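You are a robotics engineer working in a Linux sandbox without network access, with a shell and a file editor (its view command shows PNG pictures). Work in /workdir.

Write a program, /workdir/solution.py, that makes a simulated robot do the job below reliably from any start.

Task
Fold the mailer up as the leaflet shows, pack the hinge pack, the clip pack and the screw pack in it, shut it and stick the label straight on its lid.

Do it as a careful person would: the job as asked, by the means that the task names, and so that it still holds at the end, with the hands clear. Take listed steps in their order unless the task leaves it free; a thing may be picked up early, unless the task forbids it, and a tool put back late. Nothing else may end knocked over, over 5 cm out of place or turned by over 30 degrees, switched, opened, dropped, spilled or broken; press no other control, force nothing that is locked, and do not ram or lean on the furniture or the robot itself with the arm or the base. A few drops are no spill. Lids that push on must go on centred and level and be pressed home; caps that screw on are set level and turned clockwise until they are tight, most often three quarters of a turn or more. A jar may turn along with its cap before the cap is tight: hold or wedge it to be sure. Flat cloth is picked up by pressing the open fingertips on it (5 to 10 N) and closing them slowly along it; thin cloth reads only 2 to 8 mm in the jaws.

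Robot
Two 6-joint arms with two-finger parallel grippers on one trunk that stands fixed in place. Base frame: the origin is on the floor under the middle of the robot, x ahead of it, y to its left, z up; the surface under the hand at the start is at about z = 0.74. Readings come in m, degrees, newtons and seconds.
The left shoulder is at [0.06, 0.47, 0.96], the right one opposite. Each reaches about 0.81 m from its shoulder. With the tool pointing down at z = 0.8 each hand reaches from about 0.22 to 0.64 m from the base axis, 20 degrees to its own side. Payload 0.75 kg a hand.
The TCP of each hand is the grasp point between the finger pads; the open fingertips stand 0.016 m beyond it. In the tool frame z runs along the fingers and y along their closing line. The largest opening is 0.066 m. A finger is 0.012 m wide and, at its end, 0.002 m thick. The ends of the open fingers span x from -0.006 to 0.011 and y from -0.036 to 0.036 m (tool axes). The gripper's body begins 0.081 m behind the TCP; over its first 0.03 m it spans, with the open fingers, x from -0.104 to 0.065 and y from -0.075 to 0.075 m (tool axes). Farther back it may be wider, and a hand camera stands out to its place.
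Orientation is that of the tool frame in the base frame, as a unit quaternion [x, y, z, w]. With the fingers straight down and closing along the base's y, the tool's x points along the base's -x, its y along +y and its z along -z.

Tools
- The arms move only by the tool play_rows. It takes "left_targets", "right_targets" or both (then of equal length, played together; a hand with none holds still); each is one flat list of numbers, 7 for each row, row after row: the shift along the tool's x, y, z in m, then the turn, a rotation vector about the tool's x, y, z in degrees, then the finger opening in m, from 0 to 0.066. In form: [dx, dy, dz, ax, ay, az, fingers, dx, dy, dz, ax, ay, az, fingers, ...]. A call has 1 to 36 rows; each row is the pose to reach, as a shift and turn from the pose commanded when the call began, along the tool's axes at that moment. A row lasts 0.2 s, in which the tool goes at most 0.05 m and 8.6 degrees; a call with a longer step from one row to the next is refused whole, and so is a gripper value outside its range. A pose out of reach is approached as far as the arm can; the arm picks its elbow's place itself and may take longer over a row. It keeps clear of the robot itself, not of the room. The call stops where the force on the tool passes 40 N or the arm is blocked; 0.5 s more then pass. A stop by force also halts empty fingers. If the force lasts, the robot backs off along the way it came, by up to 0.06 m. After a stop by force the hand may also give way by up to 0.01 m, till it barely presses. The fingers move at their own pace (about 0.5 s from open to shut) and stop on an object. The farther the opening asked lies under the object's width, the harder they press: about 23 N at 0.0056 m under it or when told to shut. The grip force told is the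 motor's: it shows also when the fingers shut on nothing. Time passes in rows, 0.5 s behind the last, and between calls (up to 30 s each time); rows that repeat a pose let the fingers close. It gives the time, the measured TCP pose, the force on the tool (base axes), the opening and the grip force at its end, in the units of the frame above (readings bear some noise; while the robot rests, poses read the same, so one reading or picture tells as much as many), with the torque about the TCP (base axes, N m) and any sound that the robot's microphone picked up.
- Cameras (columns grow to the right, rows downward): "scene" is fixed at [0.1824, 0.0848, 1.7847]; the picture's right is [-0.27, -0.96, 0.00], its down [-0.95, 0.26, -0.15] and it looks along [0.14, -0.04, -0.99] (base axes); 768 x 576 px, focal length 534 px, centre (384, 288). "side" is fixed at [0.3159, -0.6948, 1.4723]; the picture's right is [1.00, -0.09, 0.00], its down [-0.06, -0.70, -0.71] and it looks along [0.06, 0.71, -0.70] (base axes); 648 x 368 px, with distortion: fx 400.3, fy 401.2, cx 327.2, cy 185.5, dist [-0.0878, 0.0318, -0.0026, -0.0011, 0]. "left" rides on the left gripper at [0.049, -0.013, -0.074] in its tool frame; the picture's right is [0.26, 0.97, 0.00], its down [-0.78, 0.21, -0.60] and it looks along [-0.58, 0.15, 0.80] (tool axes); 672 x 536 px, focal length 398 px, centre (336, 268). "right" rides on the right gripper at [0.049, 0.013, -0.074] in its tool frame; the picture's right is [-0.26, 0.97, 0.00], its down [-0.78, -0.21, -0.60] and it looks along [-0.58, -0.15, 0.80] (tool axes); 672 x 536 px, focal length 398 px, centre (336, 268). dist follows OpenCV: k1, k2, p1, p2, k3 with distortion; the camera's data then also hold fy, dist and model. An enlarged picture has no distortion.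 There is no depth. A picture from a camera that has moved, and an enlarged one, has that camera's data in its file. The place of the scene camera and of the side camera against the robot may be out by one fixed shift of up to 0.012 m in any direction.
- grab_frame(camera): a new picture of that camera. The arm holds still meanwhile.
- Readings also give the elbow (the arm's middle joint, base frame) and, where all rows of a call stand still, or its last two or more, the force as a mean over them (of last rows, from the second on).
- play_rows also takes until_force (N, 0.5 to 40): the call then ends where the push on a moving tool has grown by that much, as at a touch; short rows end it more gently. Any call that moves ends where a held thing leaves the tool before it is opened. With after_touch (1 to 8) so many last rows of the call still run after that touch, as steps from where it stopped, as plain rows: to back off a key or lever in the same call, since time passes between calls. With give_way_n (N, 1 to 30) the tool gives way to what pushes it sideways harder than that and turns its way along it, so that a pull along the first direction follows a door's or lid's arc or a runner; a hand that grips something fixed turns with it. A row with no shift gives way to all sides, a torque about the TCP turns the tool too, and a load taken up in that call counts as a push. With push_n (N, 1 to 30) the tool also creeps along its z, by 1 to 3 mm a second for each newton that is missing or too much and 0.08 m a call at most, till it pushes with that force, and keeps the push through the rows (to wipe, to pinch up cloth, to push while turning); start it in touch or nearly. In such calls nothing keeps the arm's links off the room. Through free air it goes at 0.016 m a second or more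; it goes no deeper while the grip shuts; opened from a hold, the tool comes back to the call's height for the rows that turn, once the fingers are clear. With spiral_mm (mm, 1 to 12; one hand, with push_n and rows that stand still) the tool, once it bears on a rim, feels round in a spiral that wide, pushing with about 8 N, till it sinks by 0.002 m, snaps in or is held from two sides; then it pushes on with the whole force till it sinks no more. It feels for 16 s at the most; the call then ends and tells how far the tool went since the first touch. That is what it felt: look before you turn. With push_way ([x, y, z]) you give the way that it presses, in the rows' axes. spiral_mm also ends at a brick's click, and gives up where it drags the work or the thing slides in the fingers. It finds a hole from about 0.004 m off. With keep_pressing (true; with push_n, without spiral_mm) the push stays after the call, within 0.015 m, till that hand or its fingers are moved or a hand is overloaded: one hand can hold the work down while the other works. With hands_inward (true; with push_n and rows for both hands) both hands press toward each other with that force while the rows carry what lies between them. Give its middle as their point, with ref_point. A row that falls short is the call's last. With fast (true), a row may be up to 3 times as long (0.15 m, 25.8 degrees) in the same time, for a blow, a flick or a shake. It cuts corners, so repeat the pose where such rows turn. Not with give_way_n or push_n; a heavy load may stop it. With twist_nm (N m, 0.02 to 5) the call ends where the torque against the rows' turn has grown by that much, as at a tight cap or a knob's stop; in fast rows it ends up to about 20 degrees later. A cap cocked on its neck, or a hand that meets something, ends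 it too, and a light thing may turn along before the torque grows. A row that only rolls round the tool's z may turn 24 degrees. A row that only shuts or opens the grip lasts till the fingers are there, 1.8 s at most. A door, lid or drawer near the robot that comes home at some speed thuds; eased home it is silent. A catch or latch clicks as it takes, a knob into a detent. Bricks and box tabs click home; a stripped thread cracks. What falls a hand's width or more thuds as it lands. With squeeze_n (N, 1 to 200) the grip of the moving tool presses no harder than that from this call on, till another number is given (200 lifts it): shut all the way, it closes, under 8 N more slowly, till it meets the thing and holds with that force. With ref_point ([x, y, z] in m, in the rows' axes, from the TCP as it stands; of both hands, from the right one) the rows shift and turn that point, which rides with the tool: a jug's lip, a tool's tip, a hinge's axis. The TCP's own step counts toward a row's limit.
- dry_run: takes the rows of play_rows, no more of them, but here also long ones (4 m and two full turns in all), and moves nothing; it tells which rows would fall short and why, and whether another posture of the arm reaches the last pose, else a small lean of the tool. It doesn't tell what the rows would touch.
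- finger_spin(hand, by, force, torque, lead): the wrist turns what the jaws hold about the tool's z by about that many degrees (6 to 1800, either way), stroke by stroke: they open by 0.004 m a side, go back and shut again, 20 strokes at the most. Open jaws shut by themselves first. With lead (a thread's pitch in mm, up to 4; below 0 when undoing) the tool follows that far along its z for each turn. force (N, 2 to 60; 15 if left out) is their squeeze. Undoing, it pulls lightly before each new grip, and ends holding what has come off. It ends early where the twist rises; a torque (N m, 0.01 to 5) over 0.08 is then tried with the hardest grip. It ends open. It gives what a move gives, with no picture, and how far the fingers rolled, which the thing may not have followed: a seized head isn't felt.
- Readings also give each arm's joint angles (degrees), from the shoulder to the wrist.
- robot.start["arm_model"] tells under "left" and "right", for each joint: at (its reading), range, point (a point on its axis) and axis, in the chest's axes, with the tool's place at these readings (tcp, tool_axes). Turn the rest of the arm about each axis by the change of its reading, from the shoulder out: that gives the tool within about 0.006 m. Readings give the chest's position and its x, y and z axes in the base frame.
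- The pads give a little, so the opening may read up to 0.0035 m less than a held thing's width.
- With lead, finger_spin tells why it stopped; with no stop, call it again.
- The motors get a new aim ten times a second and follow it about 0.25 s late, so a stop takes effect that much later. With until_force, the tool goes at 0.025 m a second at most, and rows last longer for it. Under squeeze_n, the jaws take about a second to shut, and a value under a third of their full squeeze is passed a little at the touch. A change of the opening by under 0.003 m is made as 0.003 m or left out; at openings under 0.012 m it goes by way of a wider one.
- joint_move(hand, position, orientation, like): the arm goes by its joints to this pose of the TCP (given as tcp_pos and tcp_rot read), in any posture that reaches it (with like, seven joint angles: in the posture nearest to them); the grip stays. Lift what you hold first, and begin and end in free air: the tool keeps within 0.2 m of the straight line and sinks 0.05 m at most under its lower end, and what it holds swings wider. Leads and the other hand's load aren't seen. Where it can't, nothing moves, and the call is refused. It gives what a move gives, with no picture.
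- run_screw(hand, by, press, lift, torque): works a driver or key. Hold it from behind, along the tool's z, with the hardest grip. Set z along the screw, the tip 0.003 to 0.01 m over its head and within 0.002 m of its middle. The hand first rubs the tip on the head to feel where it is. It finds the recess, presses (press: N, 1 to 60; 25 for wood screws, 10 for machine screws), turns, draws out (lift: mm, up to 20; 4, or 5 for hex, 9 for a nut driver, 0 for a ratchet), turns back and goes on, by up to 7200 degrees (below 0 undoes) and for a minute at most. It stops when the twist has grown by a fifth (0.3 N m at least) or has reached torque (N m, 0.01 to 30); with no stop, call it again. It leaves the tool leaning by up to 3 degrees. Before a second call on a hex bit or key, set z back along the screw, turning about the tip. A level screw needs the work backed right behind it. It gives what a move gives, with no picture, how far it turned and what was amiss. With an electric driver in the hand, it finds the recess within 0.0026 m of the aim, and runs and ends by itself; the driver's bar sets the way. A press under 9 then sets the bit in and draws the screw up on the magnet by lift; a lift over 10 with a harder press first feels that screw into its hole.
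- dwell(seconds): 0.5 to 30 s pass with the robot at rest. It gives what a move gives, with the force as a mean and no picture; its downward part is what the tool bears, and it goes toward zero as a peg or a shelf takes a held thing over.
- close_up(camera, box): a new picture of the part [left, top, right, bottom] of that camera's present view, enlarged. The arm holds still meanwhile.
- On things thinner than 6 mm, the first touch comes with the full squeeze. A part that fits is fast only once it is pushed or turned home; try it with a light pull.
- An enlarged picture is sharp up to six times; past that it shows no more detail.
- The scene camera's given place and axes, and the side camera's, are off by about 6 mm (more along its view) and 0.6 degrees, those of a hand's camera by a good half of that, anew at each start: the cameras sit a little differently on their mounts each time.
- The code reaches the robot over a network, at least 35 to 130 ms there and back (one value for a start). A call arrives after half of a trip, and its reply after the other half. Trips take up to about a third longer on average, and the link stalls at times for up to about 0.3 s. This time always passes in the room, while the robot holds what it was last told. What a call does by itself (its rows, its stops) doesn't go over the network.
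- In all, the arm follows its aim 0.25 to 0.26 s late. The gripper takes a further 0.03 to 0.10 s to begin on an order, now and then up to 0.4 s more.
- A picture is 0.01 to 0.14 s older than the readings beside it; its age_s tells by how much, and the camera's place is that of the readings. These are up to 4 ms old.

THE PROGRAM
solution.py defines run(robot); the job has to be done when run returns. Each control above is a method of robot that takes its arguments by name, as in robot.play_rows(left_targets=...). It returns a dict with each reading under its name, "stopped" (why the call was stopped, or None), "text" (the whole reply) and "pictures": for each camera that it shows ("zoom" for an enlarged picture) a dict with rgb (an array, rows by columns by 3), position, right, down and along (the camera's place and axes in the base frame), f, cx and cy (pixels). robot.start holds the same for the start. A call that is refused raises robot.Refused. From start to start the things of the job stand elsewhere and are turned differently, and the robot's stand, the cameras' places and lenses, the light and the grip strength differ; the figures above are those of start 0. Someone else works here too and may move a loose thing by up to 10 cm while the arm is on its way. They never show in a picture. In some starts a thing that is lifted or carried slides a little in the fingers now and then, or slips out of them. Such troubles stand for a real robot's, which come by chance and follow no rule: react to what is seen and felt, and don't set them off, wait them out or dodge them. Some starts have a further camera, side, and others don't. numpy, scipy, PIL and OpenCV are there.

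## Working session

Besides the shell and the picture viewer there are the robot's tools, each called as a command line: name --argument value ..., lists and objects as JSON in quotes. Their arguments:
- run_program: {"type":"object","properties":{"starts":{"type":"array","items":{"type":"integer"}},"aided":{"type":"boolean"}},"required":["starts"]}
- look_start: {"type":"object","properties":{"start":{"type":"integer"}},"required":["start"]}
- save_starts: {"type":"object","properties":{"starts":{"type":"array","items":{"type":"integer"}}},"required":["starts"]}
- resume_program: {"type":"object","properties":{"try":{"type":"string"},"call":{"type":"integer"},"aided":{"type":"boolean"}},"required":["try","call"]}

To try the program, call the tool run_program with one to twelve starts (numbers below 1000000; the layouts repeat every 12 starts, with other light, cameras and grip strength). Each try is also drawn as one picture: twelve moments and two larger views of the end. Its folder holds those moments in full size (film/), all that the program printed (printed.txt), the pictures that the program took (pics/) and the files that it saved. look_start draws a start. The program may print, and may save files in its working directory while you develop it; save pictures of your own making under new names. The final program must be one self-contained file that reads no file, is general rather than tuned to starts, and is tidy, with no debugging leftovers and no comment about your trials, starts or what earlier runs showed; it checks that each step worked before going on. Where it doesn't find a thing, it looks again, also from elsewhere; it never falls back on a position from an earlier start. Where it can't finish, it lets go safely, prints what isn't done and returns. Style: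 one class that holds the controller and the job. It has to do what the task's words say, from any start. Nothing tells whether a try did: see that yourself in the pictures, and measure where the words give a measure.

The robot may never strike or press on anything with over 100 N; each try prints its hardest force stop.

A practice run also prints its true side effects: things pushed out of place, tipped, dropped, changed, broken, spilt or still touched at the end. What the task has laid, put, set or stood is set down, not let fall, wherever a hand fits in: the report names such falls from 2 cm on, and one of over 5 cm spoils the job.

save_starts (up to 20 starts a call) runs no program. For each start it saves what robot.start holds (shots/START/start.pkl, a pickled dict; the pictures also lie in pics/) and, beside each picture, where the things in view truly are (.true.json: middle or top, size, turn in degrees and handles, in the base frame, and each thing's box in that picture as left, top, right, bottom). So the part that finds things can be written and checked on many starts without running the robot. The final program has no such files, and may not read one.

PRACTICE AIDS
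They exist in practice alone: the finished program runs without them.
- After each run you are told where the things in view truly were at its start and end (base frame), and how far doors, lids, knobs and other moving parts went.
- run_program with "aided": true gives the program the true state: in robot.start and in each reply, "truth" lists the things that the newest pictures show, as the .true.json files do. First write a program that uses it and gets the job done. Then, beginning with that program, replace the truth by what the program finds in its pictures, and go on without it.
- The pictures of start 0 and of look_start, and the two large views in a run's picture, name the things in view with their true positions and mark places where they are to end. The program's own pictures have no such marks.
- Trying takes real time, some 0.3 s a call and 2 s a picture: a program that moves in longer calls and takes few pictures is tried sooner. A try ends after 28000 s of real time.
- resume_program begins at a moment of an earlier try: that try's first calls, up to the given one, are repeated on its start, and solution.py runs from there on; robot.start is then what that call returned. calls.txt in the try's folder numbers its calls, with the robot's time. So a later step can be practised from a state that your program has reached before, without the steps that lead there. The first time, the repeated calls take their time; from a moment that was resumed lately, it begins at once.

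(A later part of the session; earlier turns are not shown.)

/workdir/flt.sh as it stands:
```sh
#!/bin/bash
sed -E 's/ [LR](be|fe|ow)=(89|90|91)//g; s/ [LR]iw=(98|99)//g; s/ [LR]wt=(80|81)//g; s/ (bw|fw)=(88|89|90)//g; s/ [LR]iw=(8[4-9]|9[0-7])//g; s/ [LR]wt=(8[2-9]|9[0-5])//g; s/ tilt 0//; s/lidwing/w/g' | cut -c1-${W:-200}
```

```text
truly, at the start (base frame, m): mailer middle [0.508, 0.098, 0.741], turned 86.0 degrees; hinge pack middle [0.343, 0.304, 0.748], turned 1.0 degrees; mailer inside top [0.504, 0.098, 0.743], turned 86.0 degrees; clip pack middle [0.611, 0.44, 0.748], turned -79.0 degrees; screw pack middle [0.447, 0.422, 0.748], turned -105.0 degrees; label middle [0.46, -0.365, 0.815], turned -56.0 degrees; mailer left lid wing middle [0.339, 0.001, 0.741], turned to 0.0 degrees (shut 90.0, open 0.0); mailer left back ear middle [0.42, -0.016, 0.741], turned to 0.0 degrees (shut 90.0, open 0.0); mailer left wall top middle [0.498, -0.059, 0.741], turned to 0.0 degrees (shut 90.0, open 0.0); mailer lid middle [0.347, 0.108, 0.741], turned to -0.0 degrees (shut 90.0, open 0.0); mailer left outer wall middle [0.5, -0.028, 0.741], turned to -0.0 degrees (shut 90.0, open 0.0); mailer left inner wall middle [0.496, -0.089, 0.741], turned to 0.0 degrees (shut 90.0, open 0.0); mailer back wall middle [0.426, 0.103, 0.741], turned to -0.0 degrees (shut 90.0, open 0.0); mailer tuck flap middle [0.271, 0.113, 0.741], turned to -0.0 degrees (shut 90.0, open 0.0); mailer right lid wing middle [0.353, 0.215, 0.741], turned to 0.0 degrees (shut 90.0, open 0.0); mailer right back ear middle [0.435, 0.221, 0.741], turned to 0.0 degrees (shut 90.0, open 0.0)
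truly, at the end (base frame, m): mailer middle [0.392, 0.036, 0.741], turned -86.0 degrees; hinge pack middle [0.401, -0.01, 0.751], turned -176.0 degrees; mailer inside top [0.396, 0.036, 0.743], turned -86.0 degrees; clip pack middle [0.392, 0.089, 0.751], turned 3.0 degrees; screw pack middle [0.395, 0.04, 0.751], turned -176.0 degrees; label middle [0.394, 0.016, 0.796], turned -87.0 degrees; label feeder middle [0.493, -0.343, 0.777], turned -56.0 degrees; mailer left wall top middle [0.386, 0.131, 0.797], turned to 80.5 degrees (shut 90.0, open 0.0); mailer left front ear middle [0.355, 0.129, 0.768], turned to 89.5 degrees (shut 90.0, open 0.0); mailer left outer wall middle [0.385, 0.134, 0.769], turned to 89.6 degrees (shut 90.0, open 0.0); mailer left inner wall middle [0.386, 0.127, 0.771], turned to 98.6 degrees (shut 90.0, open 0.0); mailer left lid wing middle [0.387, 0.122, 0.774], turned to 93.6 degrees (shut 90.0, open 0.0); mailer left back ear middle [0.415, 0.133, 0.767], turned to 89.5 degrees (shut 90.0, open 0.0); mailer right wall top middle [0.398, -0.059, 0.796], turned to 93.9 degrees (shut 90.0, open 0.0); mailer right front ear middle [0.368, -0.061, 0.768], turned to 89.5 degrees (shut 90.0, open 0.0); mailer right outer wall middle [0.399, -0.062, 0.769], turned to 89.5 degrees (shut 90.0, open 0.0)
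truly, parts that move: mailer left lid wing turns from 90 (shut) to 0 (open) degrees: 0 at the start, -0.7 to 165.2 on the way, 93.6 at the end; mailer left back ear turns from 90 (shut) to 0 (open) degrees: 0 at the start, -27.8 to 141.9 on the way, 89.5 at the end; mailer left wall top turns from 90 (shut) to 0 (open) degrees: 0 at the start, 0 to 97.8 on the way, 80.5 at the end; mailer lid turns from 90 (shut) to 0 (open) degrees: -0 at the start, -4.7 to 91.5 on the way, 91.4 at the end; mailer left outer wall turns from 90 (shut) to 0 (open) degrees: -0 at the start, -0 to 90.6 on the way, 89.6 at the end; mailer left inner wall turns from 90 (shut) to 0 (open) degrees: 0 at the start, 0 to 101.8 on the way, 98.6 at the end; mailer back wall turns from 90 (shut) to 0 (open) degrees: -0 at the start, -0 to 147.8 on the way, 91.1 at the end; mailer tuck flap turns from 90 (shut) to 0 (open) degrees: -0 at the start, -0 to 116.4 on the way, 88.1 at the end

start 43: the program ran to its end; ended at 1440 s after 767 calls; force stops 0; side effects: none; picture: runs/103_start43/film.png
truly, at the start (base frame, m): mailer middle [0.354, -0.072, 0.741], turned -92.0 degrees; hinge pack middle [0.525, 0.358, 0.748], turned 7.0 degrees; mailer inside top [0.358, -0.073, 0.743], turned -92.0 degrees; clip pack middle [0.441, 0.27, 0.748], turned 37.0 degrees; screw pack middle [0.287, 0.274, 0.748], turned -92.0 degrees; label middle [0.457, -0.408, 0.815], turned -115.0 degrees; mailer right back ear middle [0.43, -0.194, 0.741], turned to 0.0 degrees (shut 90.0, open 0.0); mailer right outer wall middle [0.349, -0.198, 0.741], turned to -0.0 degrees (shut 90.0, open 0.0); mailer back wall middle [0.436, -0.075, 0.741], turned to -0.0 degrees (shut 90.0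, open 0.0); mailer right wall top middle [0.348, -0.229, 0.741], turned to 0.0 degrees (shut 90.0, open 0.0); mailer right inner wall middle [0.347, -0.26, 0.741], turned to 0.0 degrees (shut 90.0, open 0.0); mailer right front ear middle [0.27, -0.188, 0.741], turned to -0.0 degrees (shut 90.0, open 0.0); mailer right lid wing middle [0.512, -0.185, 0.741], turned to 0.0 degrees (shut 90.0, open 0.0); mailer front wall middle [0.273, -0.07, 0.741], turned to 0.0 degrees (shut 90.0, open 0.0); mailer lid middle [0.515, -0.078, 0.741], turned to -0.0 degrees (shut 90.0, open 0.0); mailer left back ear middle [0.438, 0.043, 0.741], turned to 0.0 degrees (shut 90.0, open 0.0)
truly, at the end (base frame, m): mailer middle [0.389, 0.036, 0.741], turned -85.0 degrees; hinge pack middle [0.396, -0.011, 0.751], turned 5.0 degrees; mailer inside top [0.393, 0.036, 0.743], turned -85.0 degrees; clip pack middle [0.388, 0.091, 0.751], turned -177.0 degrees; screw pack middle [0.39, 0.042, 0.751], turned -174.0 degrees; label middle [0.394, 0.013, 0.796], turned -85.0 degrees; label feeder middle [0.494, -0.426, 0.777], turned -115.0 degrees; mailer left wall top middle [0.381, 0.131, 0.797], turned to 81.6 degrees (shut 90.0, open 0.0); mailer left outer wall middle [0.38, 0.134, 0.769], turned to 89.5 degrees (shut 90.0, open 0.0); mailer left front ear middle [0.35, 0.128, 0.768], turned to 89.5 degrees (shut 90.0, open 0.0); mailer left inner wall middle [0.381, 0.127, 0.77], turned to 97.5 degrees (shut 90.0, open 0.0); mailer left lid wing middle [0.382, 0.12, 0.774], turned to 97.0 degrees (shut 90.0, open 0.0); mailer left back ear middle [0.411, 0.133, 0.767], turned to 89.5 degrees (shut 90.0, open 0.0); mailer right wall top middle [0.398, -0.059, 0.796], turned to 94.0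 degrees (shut 90.0, open 0.0); mailer right front ear middle [0.368, -0.062, 0.768], turned to 89.5 degrees (shut 90.0, open 0.0); mailer right outer wall middle [0.398, -0.062, 0.769], turned to 89.5 degrees (shut 90.0, open 0.0)
truly, parts that move: mailer right back ear turns from 90 (shut) to 0 (open) degrees: 0 at the start, -11.4 to 147.5 on the way, 89.5 at the end; mailer right outer wall turns from 90 (shut) to 0 (open) degrees: -0 at the start, -0 to 90.5 on the way, 89.5 at the end; mailer back wall turns from 90 (shut) to 0 (open) degrees: -0 at the start, -0 to 147.1 on the way, 91.1 at the end; mailer right wall top turns from 90 (shut) to 0 (open) degrees: 0 at the start, -0.1 to 99.1 on the way, 94 at the end; mailer right inner wall turns from 90 (shut) to 0 (open) degrees: 0 at the start, 0 to 108.3 on the way, 85.2 at the end; mailer right front ear turns from 90 (shut) to 0 (open) degrees: -0 at the start, -45 to 161.3 on the way, 89.5 at the end; mailer right lid wing turns from 90 (shut) to 0 (open) degrees: 0 at the start, -1.5 to 159.1 on the way, 93.2 at the end; mailer front wall turns from 90 (shut) to 0 (open) degrees: 0 at the start, 0 to 150.9 on the way, 89.3 at the end

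start 44: the program ran to its end; ended at 1402 s after 779 calls; force stops 0; side effects: none; picture: runs/103_start44/film.png
truly, at the start (base frame, m): mailer middle [0.362, 0.045, 0.741], turned -106.0 degrees; hinge pack middle [0.403, 0.446, 0.748], turned 23.0 degrees; mailer inside top [0.365, 0.044, 0.743], turned -106.0 degrees; clip pack middle [0.505, 0.281, 0.748], turned -174.0 degrees; screw pack middle [0.555, 0.214, 0.748], turned 92.0 degrees; label middle [0.396, -0.329, 0.815], turned -90.0 degrees; mailer left inner wall middle [0.412, 0.226, 0.741], turned to 0.0 degrees (shut 90.0, open 0.0); mailer left wall top middle [0.404, 0.197, 0.741], turned to 0.0 degrees (shut 90.0, open 0.0); mailer left front ear middle [0.316, 0.181, 0.741], turned to -0.0 degrees (shut 90.0, open 0.0); mailer left outer wall middle [0.395, 0.167, 0.741], turned to -0.0 degrees (shut 90.0, open 0.0); mailer left back ear middle [0.471, 0.138, 0.741], turned to 0.0 degrees (shut 90.0, open 0.0); mailer right front ear middle [0.253, -0.047, 0.741], turned to -0.0 degrees (shut 90.0, open 0.0); mailer right outer wall middle [0.328, -0.076, 0.741], turned to -0.0 degrees (shut 90.0, open 0.0); mailer right wall top middle [0.32, -0.106, 0.741], turned to 0.0 degrees (shut 90.0, open 0.0); mailer front wall middle [0.283, 0.067, 0.741], turned to 0.0 degrees (shut 90.0, open 0.0); mailer right inner wall middle [0.311, -0.135, 0.741], turned to 0.0 degrees (shut 90.0, open 0.0)
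truly, at the end (base frame, m): mailer middle [0.39, 0.048, 0.741], turned -87.0 degrees; hinge pack middle [0.396, 0.0, 0.751], turned -177.0 degrees; mailer inside top [0.394, 0.048, 0.743], turned -87.0 degrees; clip pack middle [0.39, 0.1, 0.751], turned -177.0 degrees; screw pack middle [0.393, 0.052, 0.751], turned 3.0 degrees; label middle [0.391, 0.027, 0.796], turned -87.0 degrees; label feeder middle [0.436, -0.329, 0.777], turned -90.0 degrees; mailer left wall top middle [0.386, 0.143, 0.796], turned to 94.2 degrees (shut 90.0, open 0.0); mailer left front ear middle [0.355, 0.142, 0.768], turned to 89.5 degrees (shut 90.0, open 0.0); mailer left outer wall middle [0.385, 0.147, 0.769], turned to 89.5 degrees (shut 90.0, open 0.0); mailer left inner wall middle [0.386, 0.139, 0.769], turned to 85.1 degrees (shut 90.0, open 0.0); mailer left lid wing middle [0.387, 0.133, 0.774], turned to 95.1 degrees (shut 90.0, open 0.0); mailer left back ear middle [0.415, 0.144, 0.767], turned to 89.5 degrees (shut 90.0, open 0.0); mailer right wall top middle [0.394, -0.047, 0.796], turned to 94.4 degrees (shut 90.0, open 0.0); mailer right front ear middle [0.363, -0.048, 0.768], turned to 89.5 degrees (shut 90.0, open 0.0); mailer right outer wall middle [0.394, -0.05, 0.769], turned to 89.5 degrees (shut 90.0, open 0.0)
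truly, parts that move: mailer left inner wall turns from 90 (shut) to 0 (open) degrees: 0 at the start, 0 to 110 on the way, 85.1 at the end; mailer left wall top turns from 90 (shut) to 0 (open) degrees: 0 at the start, -1.5 to 95 on the way, 94.2 at the end; mailer left front ear turns from 90 (shut) to 0 (open) degrees: -0 at the start, -45.7 to 153.6 on the way, 89.5 at the end; mailer left outer wall turns from 90 (shut) to 0 (open) degrees: -0 at the start, -0 to 90.8 on the way, 89.5 at the end; mailer left back ear turns from 90 (shut) to 0 (open) degrees: 0 at the start, -39.6 to 142 on the way, 89.5 at the end; mailer right front ear turns from 90 (shut) to 0 (open) degrees: -0 at the start, -45.7 to 154.7 on the way, 89.5 at the end; mailer right outer wall turns from 90 (shut) to 0 (open) degrees: -0 at the start, -0 to 90.5 on the way, 89.5 at the end; mailer right wall top turns from 90 (shut) to 0 (open) degrees: 0 at the start, -1.3 to 98.8 on the way, 94.4 at the end

start 45: the program ran to its end; ended at 1294 s after 703 calls; force stops 0; side effects: none; picture: runs/103_start45/film.png
truly, at the start (base frame, m): mailer middle [0.315, -0.093, 0.741], turned -113.0 degrees; hinge pack middle [0.574, 0.249, 0.748], turned 100.0 degrees; mailer inside top [0.319, -0.094, 0.743], turned -113.0 degrees; clip pack middle [0.352, 0.274, 0.748], turned 154.0 degrees; screw pack middle [0.239, 0.28, 0.748], turned -44.0 degrees; label middle [0.536, -0.411, 0.815], turned -113.0 degrees; mailer left inner wall middle [0.389, 0.079, 0.741], turned to 0.0 degrees (shut 90.0, open 0.0); mailer left wall top middle [0.377, 0.052, 0.741], turned to 0.0 degrees (shut 90.0, open 0.0); mailer left front ear middle [0.288, 0.048, 0.741], turned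 to -0.0 degrees (shut 90.0, open 0.0); mailer back wall middle [0.39, -0.125, 0.741], turned to -0.0 degrees (shut 90.0, open 0.0); mailer left outer wall middle [0.365, 0.023, 0.741], turned to -0.0 degrees (shut 90.0, open 0.0); mailer front wall middle [0.241, -0.061, 0.741], turned to 0.0 degrees (shut 90.0, open 0.0); mailer right outer wall middle [0.266, -0.209, 0.741], turned to -0.0 degrees (shut 90.0, open 0.0); mailer right back ear middle [0.342, -0.233, 0.741], turned to 0.0 degrees (shut 90.0, open 0.0); mailer lid middle [0.464, -0.156, 0.741], turned to -0.0 degrees (shut 90.0, open 0.0); mailer left back ear middle [0.436, -0.015, 0.741], turned to 0.0 degrees (shut 90.0, open 0.0)
truly, at the end (base frame, m): mailer middle [0.397, 0.033, 0.741], turned -89.0 degrees; hinge pack middle [0.4, -0.013, 0.751], turned 1.0 degrees; mailer inside top [0.401, 0.033, 0.743], turned -89.0 degrees; clip pack middle [0.399, 0.086, 0.751], turned -2.0 degrees; screw pack middle [0.401, 0.037, 0.751], turned -179.0 degrees; label middle [0.397, 0.014, 0.796], turned -89.0 degrees; mailer left wall top middle [0.394, 0.128, 0.797], turned to 82.0 degrees (shut 90.0, open 0.0); label feeder middle [0.573, -0.427, 0.777], turned -113.0 degrees; mailer left front ear middle [0.363, 0.127, 0.768], turned to 89.5 degrees (shut 90.0, open 0.0); mailer left outer wall middle [0.394, 0.131, 0.769], turned to 89.5 degrees (shut 90.0, open 0.0); mailer left inner wall middle [0.394, 0.124, 0.77], turned to 97.2 degrees (shut 90.0, open 0.0); mailer left lid wing middle [0.395, 0.117, 0.774], turned to 97.2 degrees (shut 90.0, open 0.0); mailer left back ear middle [0.424, 0.129, 0.767], turned to 89.5 degrees (shut 90.0, open 0.0); mailer right wall top middle [0.399, -0.062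, 0.796], turned to 94.6 degrees (shut 90.0, open 0.0); mailer right front ear middle [0.368, -0.063, 0.768], turned to 89.5 degrees (shut 90.0, open 0.0); mailer right outer wall middle [0.399, -0.066, 0.769], turned to 89.5 degrees (shut 90.0, open 0.0)
truly, parts that move: mailer left inner wall turns from 90 (shut) to 0 (open) degrees: 0 at the start, -16.7 to 104.5 on the way, 97.2 at the end; mailer left wall top turns from 90 (shut) to 0 (open) degrees: 0 at the start, -8.2 to 98.7 on the way, 82 at the end; mailer left front ear turns from 90 (shut) to 0 (open) degrees: -0 at the start, -42.9 to 150.8 on the way, 89.5 at the end; mailer back wall turns from 90 (shut) to 0 (open) degrees: -0 at the start, -0 to 147.4 on the way, 91.1 at the end; mailer left outer wall turns from 90 (shut) to 0 (open) degrees: -0 at the start, -0 to 91.5 on the way, 89.5 at the end; mailer front wall turns from 90 (shut) to 0 (open) degrees: 0 at the start, 0 to 150.4 on the way, 89.4 at the end; mailer right outer wall turns from 90 (shut) to 0 (open) degrees: -0 at the start, -0 to 90.6 on the way, 89.5 at the end; mailer right back ear turns from 90 (shut) to 0 (open) degrees: 0 at the start, -12.3 to 158.5 on the way, 89.5 at the end

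start 46: the program ran to its end; ended at 1387 s after 789 calls; force stops 0; side effects: none; picture: runs/103_start46/film.png
truly, at the start (base frame, m): mailer middle [0.409, -0.11, 0.741], turned 58.0 degrees; hinge pack middle [0.45, 0.251, 0.748], turned -151.0 degrees; mailer inside top [0.406, -0.108, 0.743], turned 58.0 degrees; clip pack middle [0.342, 0.339, 0.748], turned -58.0 degrees; screw pack middle [0.627, 0.353, 0.748], turned -71.0 degrees; label middle [0.432, -0.351, 0.815], turned -99.0 degrees; mailer back wall middle [0.339, -0.067, 0.741], turned to -0.0 degrees (shut 90.0, open 0.0); mailer left back ear middle [0.279, -0.169, 0.741], turned to 0.0 degrees (shut 90.0, open 0.0); mailer left outer wall middle [0.343, -0.217, 0.741], turned to -0.0 degrees (shut 90.0, open 0.0); mailer lid middle [0.272, -0.025, 0.741], turned to -0.0 degrees (shut 90.0, open 0.0); mailer left lid wing middle [0.215, -0.116, 0.741], turned to 0.0 degrees (shut 90.0, open 0.0); mailer left wall top middle [0.327, -0.243, 0.741], turned to 0.0 degrees (shut 90.0, open 0.0); mailer front wall middle [0.478, -0.152, 0.741], turned to 0.0 degrees (shut 90.0, open 0.0); mailer left inner wall middle [0.311, -0.269, 0.741], turned to 0.0 degrees (shut 90.0, open 0.0); mailer left front ear middle [0.415, -0.253, 0.741], turned to -0.0 degrees (shut 90.0, open 0.0); mailer right back ear middle [0.403, 0.033, 0.741], turned to 0.0 degrees (shut 90.0, open 0.0)
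truly, at the end (base frame, m): mailer middle [0.393, 0.046, 0.741], turned -85.0 degrees; hinge pack middle [0.402, 0.002, 0.751], turned -175.0 degrees; mailer inside top [0.397, 0.047, 0.743], turned -85.0 degrees; clip pack middle [0.393, 0.1, 0.751], turned -176.0 degrees; screw pack middle [0.394, 0.052, 0.751], turned 6.0 degrees; label middle [0.393, 0.028, 0.796], turned -84.0 degrees; label feeder middle [0.472, -0.358, 0.777], turned -99.0 degrees; mailer left wall top middle [0.384, 0.141, 0.797], turned to 80.8 degrees (shut 90.0, open 0.0); mailer left front ear middle [0.354, 0.139, 0.768], turned to 89.5 degrees (shut 90.0, open 0.0); mailer left outer wall middle [0.384, 0.145, 0.769], turned to 89.6 degrees (shut 90.0, open 0.0); mailer left inner wall middle [0.385, 0.137, 0.771], turned to 98.3 degrees (shut 90.0, open 0.0); mailer left lid wing middle [0.386, 0.13, 0.774], turned to 98.2 degrees (shut 90.0, open 0.0); mailer left back ear middle [0.414, 0.144, 0.767], turned to 89.5 degrees (shut 90.0, open 0.0); mailer right wall top middle [0.401, -0.048, 0.796], turned to 93.9 degrees (shut 90.0, open 0.0); mailer lid middle [0.393, 0.046, 0.794], turned to 91.5 degrees (shut 90.0, open 0.0); mailer right front ear middle [0.37, -0.051, 0.768], turned to 89.5 degrees (shut 90.0, open 0.0)
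truly, parts that move: mailer back wall turns from 90 (shut) to 0 (open) degrees: -0 at the start, -0 to 146.7 on the way, 91.1 at the end; mailer left back ear turns from 90 (shut) to 0 (open) degrees: 0 at the start, -24.8 to 144.2 on the way, 89.5 at the end; mailer left outer wall turns from 90 (shut) to 0 (open) degrees: -0 at the start, -0 to 90.6 on the way, 89.6 at the end; mailer lid turns from 90 (shut) to 0 (open) degrees: -0 at the start, -4.8 to 91.5 on the way, 91.5 at the end; mailer left lid wing turns from 90 (shut) to 0 (open) degrees: 0 at the start, -0.9 to 168.2 on the way, 98.2 at the end; mailer left wall top turns from 90 (shut) to 0 (open) degrees: 0 at the start, -1.4 to 98.4 on the way, 80.8 at the end; mailer front wall turns from 90 (shut) to 0 (open) degrees: 0 at the start, 0 to 153.8 on the way, 89.4 at the end; mailer left inner wall turns from 90 (shut) to 0 (open) degrees: 0 at the start, 0 to 109.5 on the way, 98.3 at the end

start 47: the program ran to its end; ended at 1326 s after 742 calls; force stops 0; side effects: none; picture: runs/103_start47/film.png
truly, at the start (base frame, m): mailer middle [0.342, 0.01, 0.741], turned -81.0 degrees; hinge pack middle [0.405, 0.233, 0.748], turned 148.0 degrees; mailer inside top [0.346, 0.011, 0.743], turned -81.0 degrees; clip pack middle [0.309, 0.279, 0.748], turned -5.0 degrees; screw pack middle [0.574, 0.427, 0.748], turned 124.0 degrees; label middle [0.455, -0.428, 0.815], turned -66.0 degrees; mailer left inner wall middle [0.313, 0.195, 0.741], turned to 0.0 degrees (shut 90.0, open 0.0); mailer left wall top middle [0.317, 0.165, 0.741], turned to 0.0 degrees (shut 90.0, open 0.0); mailer right outer wall middle [0.362, -0.114, 0.741], turned to -0.0 degrees (shut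 90.0, open 0.0); mailer left back ear middle [0.403, 0.14, 0.741], turned to 0.0 degrees (shut 90.0, open 0.0); mailer left outer wall middle [0.322, 0.134, 0.741], turned to -0.0 degrees (shut 90.0, open 0.0); mailer right wall top middle [0.367, -0.145, 0.741], turned to 0.0 degrees (shut 90.0, open 0.0); mailer right front ear middle [0.282, -0.12, 0.741], turned to -0.0 degrees (shut 90.0, open 0.0); mailer right inner wall middle [0.371, -0.175, 0.741], turned to 0.0 degrees (shut 90.0, open 0.0); mailer right back ear middle [0.44, -0.095, 0.741], turned to 0.0 degrees (shut 90.0, open 0.0); mailer front wall middle [0.262, -0.003, 0.741], turned to -0.0 degrees (shut 90.0, open 0.0)
truly, at the end (base frame, m): mailer middle [0.388, 0.044, 0.741], turned -88.0 degrees; hinge pack middle [0.39, -0.003, 0.751], turned 4.0 degrees; mailer inside top [0.392, 0.044, 0.743], turned -88.0 degrees; clip pack middle [0.388, 0.099, 0.751], turned 180.0 degrees; screw pack middle [0.393, 0.049, 0.751], turned -178.0 degrees; label middle [0.389, 0.021, 0.796], turned -88.0 degrees; label feeder middle [0.492, -0.411, 0.777], turned -66.0 degrees; mailer left wall top middle [0.384, 0.139, 0.796], turned to 94.7 degrees (shut 90.0, open 0.0); mailer left front ear middle [0.353, 0.137, 0.768], turned to 89.5 degrees (shut 90.0, open 0.0); mailer left outer wall middle [0.384, 0.142, 0.769], turned to 89.5 degrees (shut 90.0, open 0.0); mailer left inner wall middle [0.384, 0.135, 0.769], turned to 84.6 degrees (shut 90.0, open 0.0); mailer left lid wing middle [0.385, 0.127, 0.775], turned to 101.1 degrees (shut 90.0, open 0.0); mailer left back ear middle [0.414, 0.14, 0.767], turned to 89.5 degrees (shut 90.0, open 0.0); mailer right wall top middle [0.392, -0.052, 0.796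], turned to 93.4 degrees (shut 90.0, open 0.0); mailer right front ear middle [0.361, -0.053, 0.768], turned to 89.5 degrees (shut 90.0, open 0.0); mailer right outer wall middle [0.392, -0.055, 0.769], turned to 89.5 degrees (shut 90.0, open 0.0)
truly, parts that move: mailer left inner wall turns from 90 (shut) to 0 (open) degrees: 0 at the start, -0.9 to 99.6 on the way, 84.6 at the end; mailer left wall top turns from 90 (shut) to 0 (open) degrees: 0 at the start, 0 to 98.4 on the way, 94.7 at the end; mailer right outer wall turns from 90 (shut) to 0 (open) degrees: -0 at the start, -0 to 90.5 on the way, 89.5 at the end; mailer left back ear turns from 90 (shut) to 0 (open) degrees: 0 at the start, -25.1 to 143.8 on the way, 89.5 at the end; mailer left outer wall turns from 90 (shut) to 0 (open) degrees: -0 at the start, -0 to 90.6 on the way, 89.5 at the end; mailer right wall top turns from 90 (shut) to 0 (open) degrees: 0 at the start, 0 to 99 on the way, 93.4 at the end; mailer right front ear turns from 90 (shut) to 0 (open) degrees: -0 at the start, -49.1 to 151.2 on the way, 89.5 at the end; mailer right inner wall turns from 90 (shut) to 0 (open) degrees: 0 at the start, 0 to 109.5 on the way, 85.9 at the end
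```

```bash
cd /workdir && cp -r src tmp/src_103 && cat sm.sh seg.sh && ./sm.sh 103 | cut -c1-260; for s in 36 38 41; do cat runs/103_start$s/printed.txt | tail -3; done
```

```text
#!/bin/bash
# summary of all starts of a run number
cd /workdir; for d in $(ls -d runs/$1_start* | sort -V); do echo "--- $d"; grep -E '^=====|^Trouble|^NOT DONE|^ALL DONE|Error|^labelled|^clicks [^2]|^slide|STOP.*(force|block)' $d/log.txt | sed -E 's/^===== (the )?(.*) 0 [0-9]+ [0-9.]+$/\2;/; s/^===== (the )?(.*) ([1-9]) ([0-9]+) [0-9.]+$/**\2 \3@\4;/' | cut -c1-150 | tr '\n' ' ' | sed -E 's/raising the lid; front wall; back wall;/walls;/; s/(left|right) ears; (left|right) side wall; (left|right) inner wall;/\1 end;/g'; echo; done
#!/bin/bash
# [T=1] seg.sh run_start 'from pattern' nlines
cd /workdir; grep -v '^== check' runs/$1/log.txt | grep -v "^${T:+ZZ}~" | sed -n "/$2/,\$p" | head -${3:-40} | ./flt.sh | cut -c1-${W:-165}
--- runs/103_start36
walls; left end; clicks 0 **left inner wall 1@365; clicks 0 **left inner wall 2@393; STOP 418 stopped in row 9 (left hand): the force on the tool passed its limit at 40 N (the readings are from after the stop); the commanded pose is no Trouble with the left in
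--- runs/103_start37
walls; left end; right end; hinge pack; clip pack; screw pack; tuck flap; left wing; right wing; shutting the lid; label; labelled (array([20.89,  2.16, 56.59]), np.float64(0.14888864649302036)) 1.0 pressing the label down; ALL DONE 
--- runs/103_start38
walls; left ears; left side wall; STOP 308 stopped in row 7 (left hand): the force on the tool passed its limit at 40 N (the readings are from after the stop); the commanded pose is no Trouble with the left side wall: stopped in row 7 (left hand): the force on
--- runs/103_start39
walls; left end; right end; hinge pack; clip pack; screw pack; tuck flap; left wing; right wing; shutting the lid; label; labelled (array([21.56, -0.13, 56.72]), np.float64(-0.6969795478539424)) 1.0 pressing the label down; ALL DONE 
--- runs/103_start40
slide clip pack [466.48 251.1  756.58] [460.   290.   756.58] walls; **back wall 1@308; left end; right end; hinge pack; clip pack; screw pack; tuck flap; left wing; right wing; shutting the lid; label; labelled (array([20.34,  0.73, 56.88]), np.float64(-0.413
--- runs/103_start41
slide clip pack [486.48 265.19 756.5 ] [400.  290.  756.5] walls; left end; right end; **right inner wall 1@484; clicks 0 **right inner wall 2@510; clicks 0 **right inner wall 3@537; clicks 0 NOT DONE the right inner wall 4 tries did not do it 
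--- runs/103_start42
walls; left end; right end; hinge pack; clip pack; screw pack; tuck flap; left wing; right wing; shutting the lid; label; labelled (array([21.07,  1.64, 56.47]), np.float64(-0.8498228648053896)) 1.0 pressing the label down; ALL DONE 
--- runs/103_start43
walls; left end; right end; **right inner wall 1@449; clicks 0 **right inner wall 2@476; clicks 0 **right inner wall 3@503; clicks 0 hinge pack; clip pack; screw pack; tuck flap; left wing; right wing; **right wing 1@643; shutting the lid; label; labelled (arr
--- runs/103_start44
slide screw pack [562.41 206.33 756.41] [320.   290.   756.41] walls; **back wall 1@269; left end; right end; hinge pack; clip pack; screw pack; tuck flap; left wing; right wing; shutting the lid; label; labelled (array([21.  ,  1.04, 56.11]), np.float64(0.315
--- runs/103_start45
slide hinge pack [568.24 253.42 756.66] [520.   290.   756.66] walls; left end; right end; hinge pack; clip pack; screw pack; tuck flap; left wing; right wing; shutting the lid; label; labelled (array([20.39, -0.35, 56.91]), np.float64(-0.3759975907060493)) 1.
--- runs/103_start46
slide hinge pack [446.47 249.98 756.73] [440.   290.   756.73] walls; left end; right end; hinge pack; clip pack; screw pack; tuck flap; left wing; right wing; shutting the lid; label; labelled (array([19.59, -0.04, 55.85]), np.float64(0.8008238578774183)) 1.0
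--- runs/103_start47
slide hinge pack [407.84 229.99 756.66] [420.   290.   756.66] walls; left end; right end; hinge pack; clip pack; screw pack; tuck flap; left wing; right wing; shutting the lid; label; labelled (array([21.66,  0.29, 56.6 ]), np.float64(0.04499857490577597)) 1.
```

```bash
cd /workdir && ./sm.sh 103 | sed -n '1,2p;5,6p;11,12p;15,16p' | cut -c1-1500; cat flt.sh; cat src/dev.py | head -140
```

```text
--- runs/103_start36
walls; left end; clicks 0 **left inner wall 1@365; clicks 0 **left inner wall 2@393; STOP 418 stopped in row 9 (left hand): the force on the tool passed its limit at 40 N (the readings are from after the stop); the commanded pose is no Trouble with the left inner wall: stopped in row 9 (left hand): the force on the tool passed its limit at 40 N (the readings are from after the stop); **left inner wall 3@424; STOP 437 stopped in row 10 (left hand): the force on the tool passed its limit at 42 N (the readings are from after the stop); the commanded pose is n Trouble with the left inner wall: stopped in row 10 (left hand): the force on the tool passed its limit at 42 N (the readings are from after the stop) NOT DONE the left inner wall 4 tries did not do it 
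--- runs/103_start38
walls; left ears; left side wall; STOP 308 stopped in row 7 (left hand): the force on the tool passed its limit at 40 N (the readings are from after the stop); the commanded pose is no Trouble with the left side wall: stopped in row 7 (left hand): the force on the tool passed its limit at 40 N (the readings are from after the stop);  **left side wall 1@314; STOP 336 stopped in row 5 (left hand): the force on the tool passed its limit at 42 N (the readings are from after the stop); the commanded pose is no Trouble with the left side wall: stopped in row 5 (left hand): the force on the tool passed its limit at 42 N (the readings are from after the stop);  **left side wall 2@342; left inner wall; right end; hinge pack; clip pack; screw pack; tuck flap; left wing; right wing; shutting the lid; label; Trouble with the label: a hand fell short of its way labelled None 0.1956521739130435 **label 1@735; Trouble with the label: a hand fell short of its way labelled None 0.1956521739130435 **label 2@750; Trouble with the label: a hand fell short of its way labelled None 0.1956521739130435 **label 3@766; Trouble with the label: a hand fell short of its way labelled None 0.1956521739130435 NOT DONE the label 4 tries did not do it 
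--- runs/103_start41
slide clip pack [486.48 265.19 756.5 ] [400.  290.  756.5] walls; left end; right end; **right inner wall 1@484; clicks 0 **right inner wall 2@510; clicks 0 **right inner wall 3@537; clicks 0 NOT DONE the right inner wall 4 tries did not do it 
--- runs/103_start43
walls; left end; right end; **right inner wall 1@449; clicks 0 **right inner wall 2@476; clicks 0 **right inner wall 3@503; clicks 0 hinge pack; clip pack; screw pack; tuck flap; left wing; right wing; **right wing 1@643; shutting the lid; label; labelled (array([23.09,  3.42, 56.5 ]), np.float64(-0.15748665197332912)) 1.0 pressing the label down; ALL DONE 
#!/bin/bash
sed -E 's/ [LR](be|fe|ow)=(89|90|91)//g; s/ [LR]iw=(98|99)//g; s/ [LR]wt=(80|81)//g; s/ (bw|fw)=(88|89|90)//g; s/ [LR]iw=(8[4-9]|9[0-7])//g; s/ [LR]wt=(8[2-9]|9[0-5])//g; s/ tilt 0//; s/lidwing/w/g' | cut -c1-${W:-200}

import pickle, os, time, traceback
np.set_printoptions(precision=2, suppress=True, linewidth=200)
def print(*a):
    with open('log.txt', 'a') as f: f.write(' '.join(map(str, a)) + '\n')
def _enc(o):
    if isinstance(o,View): return {'__view__':{k:v for k,v in vars(o).items() if k!='soft'}}
    if isinstance(o,dict): return {k:_enc(v) for k,v in o.items()}
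    if isinstance(o,(list,tuple)): return type(o)(_enc(v) for v in o)
    return o
def _dec(o):
    if isinstance(o,dict):
        if '__view__' in o:
            v=View.__new__(View); v.hand=None; v.cast=1; v.__dict__.update(o['__view__']); v.soft=cv2.GaussianBlur(v.rgb.astype(np.float32),(0,0),0.7)/v.cast; return v
        return {k:_dec(v) for k,v in o.items()}
    if isinstance(o,(list,tuple)): return type(o)(_dec(v) for v in o)
    return o
def dump(o,p): pickle.dump(_enc(o),open(p,'wb'))
def undump(p): return _dec(pickle.load(open(p,'rb')))
AB={'left':'L','right':'R','front':'f','back':'b','outer':'o','inner':'i','wall':'w','top':'t','ear':'e'}
class Dev(Job):
    def __init__(s, robot, load=None):
        s.T={}; s.n=0; s.k=0; s.t0=time.time()
        if load:
            s.folds={}; s.cast=dict.fromkeys(('scene',*HANDS),1); s.room=ROOM; s.clicks=0; s.locked=set(); s.laid=set(); s.packs={}; s.bent={h:1 for h in HANDS}; s.__dict__.update(undump(load)); s.folds={**dict.fromkeys(list(PANELS)[1:],0.),**s.folds}; s.robot=robot; s.k=0; s.trace=0; s.t0=time.time()
        else:
            super().__init__(robot); s.cams=dict(robot.start['pictures'])
            for t in robot.start.get('truth') or []: s.T[t['name']]=dict(t,t=0)
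    def call(s,name,**a):
        r=super().call(name,**a); s.n+=1
        for t in r.get('truth') or []: s.T[t['name']]=dict(t,t=s.now['t'])
        if r.get('stopped'): print('STOP',s.n,r['stopped'])
        for l in r.get('text','').split('\n'):
            if name not in ('grab_frame','close_up') and l.strip() and not l.startswith(('t:','left_','right_','left joints','right joints','chest','truth','stops so far','stopped in')): print('TEXT',s.n,s.now['t'],l[:200])
        return r
    def play(s,plans,*a,**k):
        for h,p in plans.items():
            Q=A([r[0] for r in p])
            if abs(Q[:,4]).min()<18 and not k.get('fast'): print('near singular',s.n,h,Q[abs(Q[:,4]).argmin()].round())
        try: super().play(plans,*a,**k)
        finally:
            if not k.get('fast'):
                print(f"~ {s.n} t={s.now['t']:.1f} "+' | '.join(f"{h[0]} p={s.pose(h)[0].round(1)} e={s.lag(h).round(1)} F={s.push[h].round(1)} op={s.opening(h):.0f}" for h in HANDS if h in plans or norm(s.push[h])>0))
    def check(s,name):
        d={k:v for k,v in s.__dict__.items() if k!='robot'}; dump(d,f'ck_{name}.pkl'); print(f'== checkpoint {name} call {s.n} t={s.now["t"]}')
    def show(s,tag,*hs):
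        for h in hs:
            p,R=s.pose(h); a,Ra=s.aim(h)
            print(f"{tag} t={s.now['t']} {h[0]} p={np.round(p,1)} err={np.round(p-a,1)} rot={np.round(rotvec(R@Ra.T),1)} op={s.opening(h):.1f}")
    def snap(s,name,cams=('scene',),at=(0,30,30),size=420):
        s.k+=1
        for c in cams:
            if c in HANDS: p=s.call('grab_frame',camera=c)['pictures'][c]
            else:
                C=View(s.cams[c]); P=s.world(at); u,v=C.pixel(P); hh,ww=C.rgb.shape[:2]
                w=min(size*C.f/norm(P-C.place)/2,ww/2,hh/2*4/3); h=w*.75; u=np.clip(u,w,ww-w); v=np.clip(v,h,hh-h)
                p=s.call('close_up',camera=c,box=[int(u-w),int(v-h),int(u+w),int(v+h)])['pictures']['zoom']
            cv2.imwrite(f's{s.k:03d}_{name}_{c}.png'.replace(' ','_'),p['rgb'][:,:,::-1])
        s.state(name)
    def state(s,tag=''):
        o=[]
        for n,t in sorted(s.T.items()):
            if 'now' in t and t['t']>=s.now['t']-.01 and abs(t['now'])>.5: o.append(''.join(AB.get(w,w) for w in n.split()[1:])+f"={t['now']:.0f}")
        m=s.T.get('mailer')
        if m: print(f'  #{s.k}',tag,'box',np.round(s.local(A(m['centre'])*1000)),round(wrap(m['yaw']-s.yaw)),'tilt',m['tilt'],'' if m['t']>=s.now['t']-.01 else '(old)',' '.join(o))
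def run(robot):
    try: main(robot)
    except Exception: print("\n".join(l[:160] for l in traceback.format_exc().split("\n") if "^^" not in l))
def lower(place,tool,g):
    y=tool[:,1]*np.sign(tool[2,1]); return A(place,float)+y*(g/2+2)
def _ang(s,tag='',*cams):
    if not s.T: return
    s.snap(str(tag),cams=[c for c in ('side','scene') if c in s.cams]+list(cams),size=440)
Dev.ang=_ang
def _angle(s,name):
    s.call('grab_frame',camera='scene'); t=s.T.get('mailer '+name)
    return round(t['now'],1) if t and t['t']>=s.now['t']-.01 else None
Dev.angle=_angle
NAMES={'front':'front wall','back':'back wall','lid':'lid','tuck':'tuck flap'}
for m_,n_ in ((-1,'left'),(1,'right')):
    for k_,t_ in (('front ear','front ear'),('back ear','back ear'),('wing','lid wing'),('outer','outer wall'),('top','wall top'),('inner','inner wall')): NAMES[k_,m_]=n_+' '+t_
def _true(s): return {k:s.T['mailer '+n]['now'] for k,n in NAMES.items() if 'mailer '+n in s.T and s.T['mailer '+n]['t']>=s.now['t']-.01}
Dev.true=_true
def _keep(s,name,view,doubt=()):
    s.k+=1; cv2.imwrite(f's{s.k:03d}_{name}.png',view.rgb[:,:,::-1])
    dump(dict(hid=s.hidden(view),doubt=doubt,view=view,T=s.T,true=s.true(),origin=s.origin,yaw=s.yaw,folds=dict(s.folds),table=s.table),f'g{s.k:03d}_{name}.pkl')
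Dev.keep=_keep
def load(robot,name='cal',run='024'):
    import glob
    F=[(abs(undump(f)['now']['t']-robot.start['t']),f) for f in glob.glob(f'/workdir/runs/{run}_start*/ck_{name}.pkl')]
    print('load',min(F)); return Dev(robot,load=min(F)[1])
def _fit(j,v,doubt=()):
    before=j.origin,j.yaw,dict(j.folds); j.lastview=None
    q=Job.fit(j,v,doubt); j.lastq=q
    if j.T:
        after=j.origin,j.yaw,j.folds; j.origin,j.yaw,j.folds=before
        j.call("grab_frame",camera="scene"); j.keep('_'.join(map(nm,doubt))[:30] or 'look',v,doubt); j.origin,j.yaw,j.folds=after; j.state('look')
    else:
        j.k+=1; cv2.imwrite(f's{j.k:03d}_look.png',v.rgb[:,:,::-1])
        dump(dict(hid=j.hidden(v),doubt=doubt,view=v,T={},true={},origin=before[0],yaw=before[1],folds=before[2],table=j.table),f'g{j.k:03d}_look.pkl')
    T=j.true()
    print('     fit',round(q,3),j.origin[:2].round(1),round(j.yaw,1),' '.join(f"{nm(k)}={a:.0f}"+(f"({T[k]:.0f})" if k in T else '') for k,a in j.folds.items() if k in doubt or k in ('front','back') or (k[0] in ('top','inner') and ('outer',k[1]) in doubt)))
    return q
Dev.fit=_fit
def nm(k): return k if isinstance(k,str) else k[0].replace(' ear','E')+'LR'[k[1]>0]

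class Enough(Exception): pass
def _attempts(j,what,tries):
    skip=getattr(j,'skip',None); first=0
    if getattr(j,'ending',0): raise Enough
    if skip: j.skip=None; first=int(skip[-1])
    if getattr(j,'until',None) and j.until in what: j.ending=1
    for a in range(first,tries):
        print('=====',what,a,j.n,j.now['t']); j.check(f'{what}{a}'.replace(' ','_')); yield a
Dev.attempts=_attempts
def _skipper(name):
    def f(j,*a,**k):
        skip=getattr(j,'skip',None)
        if skip and not (name=='achieve' and a[0].replace(' ','_')==skip[:-1]): return
        return getattr(Job,name)(j,*a,**k)
    setattr(Dev,name,f)
for n_ in ('achieve','get_ready','view_room','make_room','locate'): _skipper(n_)
def resume(robot,until=None):
    import glob
    F=sorted((abs(float(l.split('t=')[1])-robot.start['t']),f,l.split()[2]) for f in glob.glob('/workdir/runs/*/log.txt') if f>'/workdir/runs/089' for l in open(f) if l.startswith('== checkpoint') and l.split()[2][-1].isdigit())
    T=robot.start['t']; G=[]
    for d,f,n in F:
        if d>40: break
        c=undump(os.path.dirname(f)+f'/ck_{n}.pkl'); L=open(os.path.dirname(f)+'/calls.txt').read().split('\n') if os.path.exists(os.path.dirname(f)+'/calls.txt') else []
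        if any(l.startswith(f"{c['n']} {T:.1f} s") for l in L): G.append((d,os.path.dirname(f)+f'/ck_{n}.pkl',n))
    F=G
    print('resume',F[0]); j=Dev(robot,load=F[0][1]); j.skip=F[0][2]; j.until=until; j.ending=0
    return j
def finish(j):
    try: j.work(); print('ALL DONE')
    except Enough: print('ENOUGH')
    except Trouble as t:
        print('NOT DONE',j.todo,t); j.let_go()
    j.snap('end',size=400); j.check('end')
```

```bash
cd /workdir && W=220 ./seg.sh 103_start41 '===== the right inner wall 0' 70
```

```text
===== the right inner wall 0 459 835.3
tip [112.03   0.    97.85]
TEXT 476 866.8 heard: click, click
clicks 2
     fit 0.971 [379.4  42. ] -89.9 front=90 back=88 outerR=79 topR=105 innerR=82
===== the right inner wall 1 484 882.7
tip [98.45  0.    2.95]
clicks 0
     fit 0.884 [379.5  42.3] -89.9 front=90 back=88 outerR=79 topR=98 innerR=95
===== the right inner wall 2 510 930.4
tip [103.62   0.     3.76]
clicks 0
     fit 0.963 [380.8  39.7] -89.9 front=90 back=88 outerR=79 topR=136 innerR=90
===== the right inner wall 3 537 978.8
tip [133.04   0.     9.22]
clicks 0
     fit 0.993 [380.1  39.5] -89.9 front=90 back=88 outerR=89 topR=88 innerR=90
NOT DONE the right inner wall 4 tries did not do it
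```

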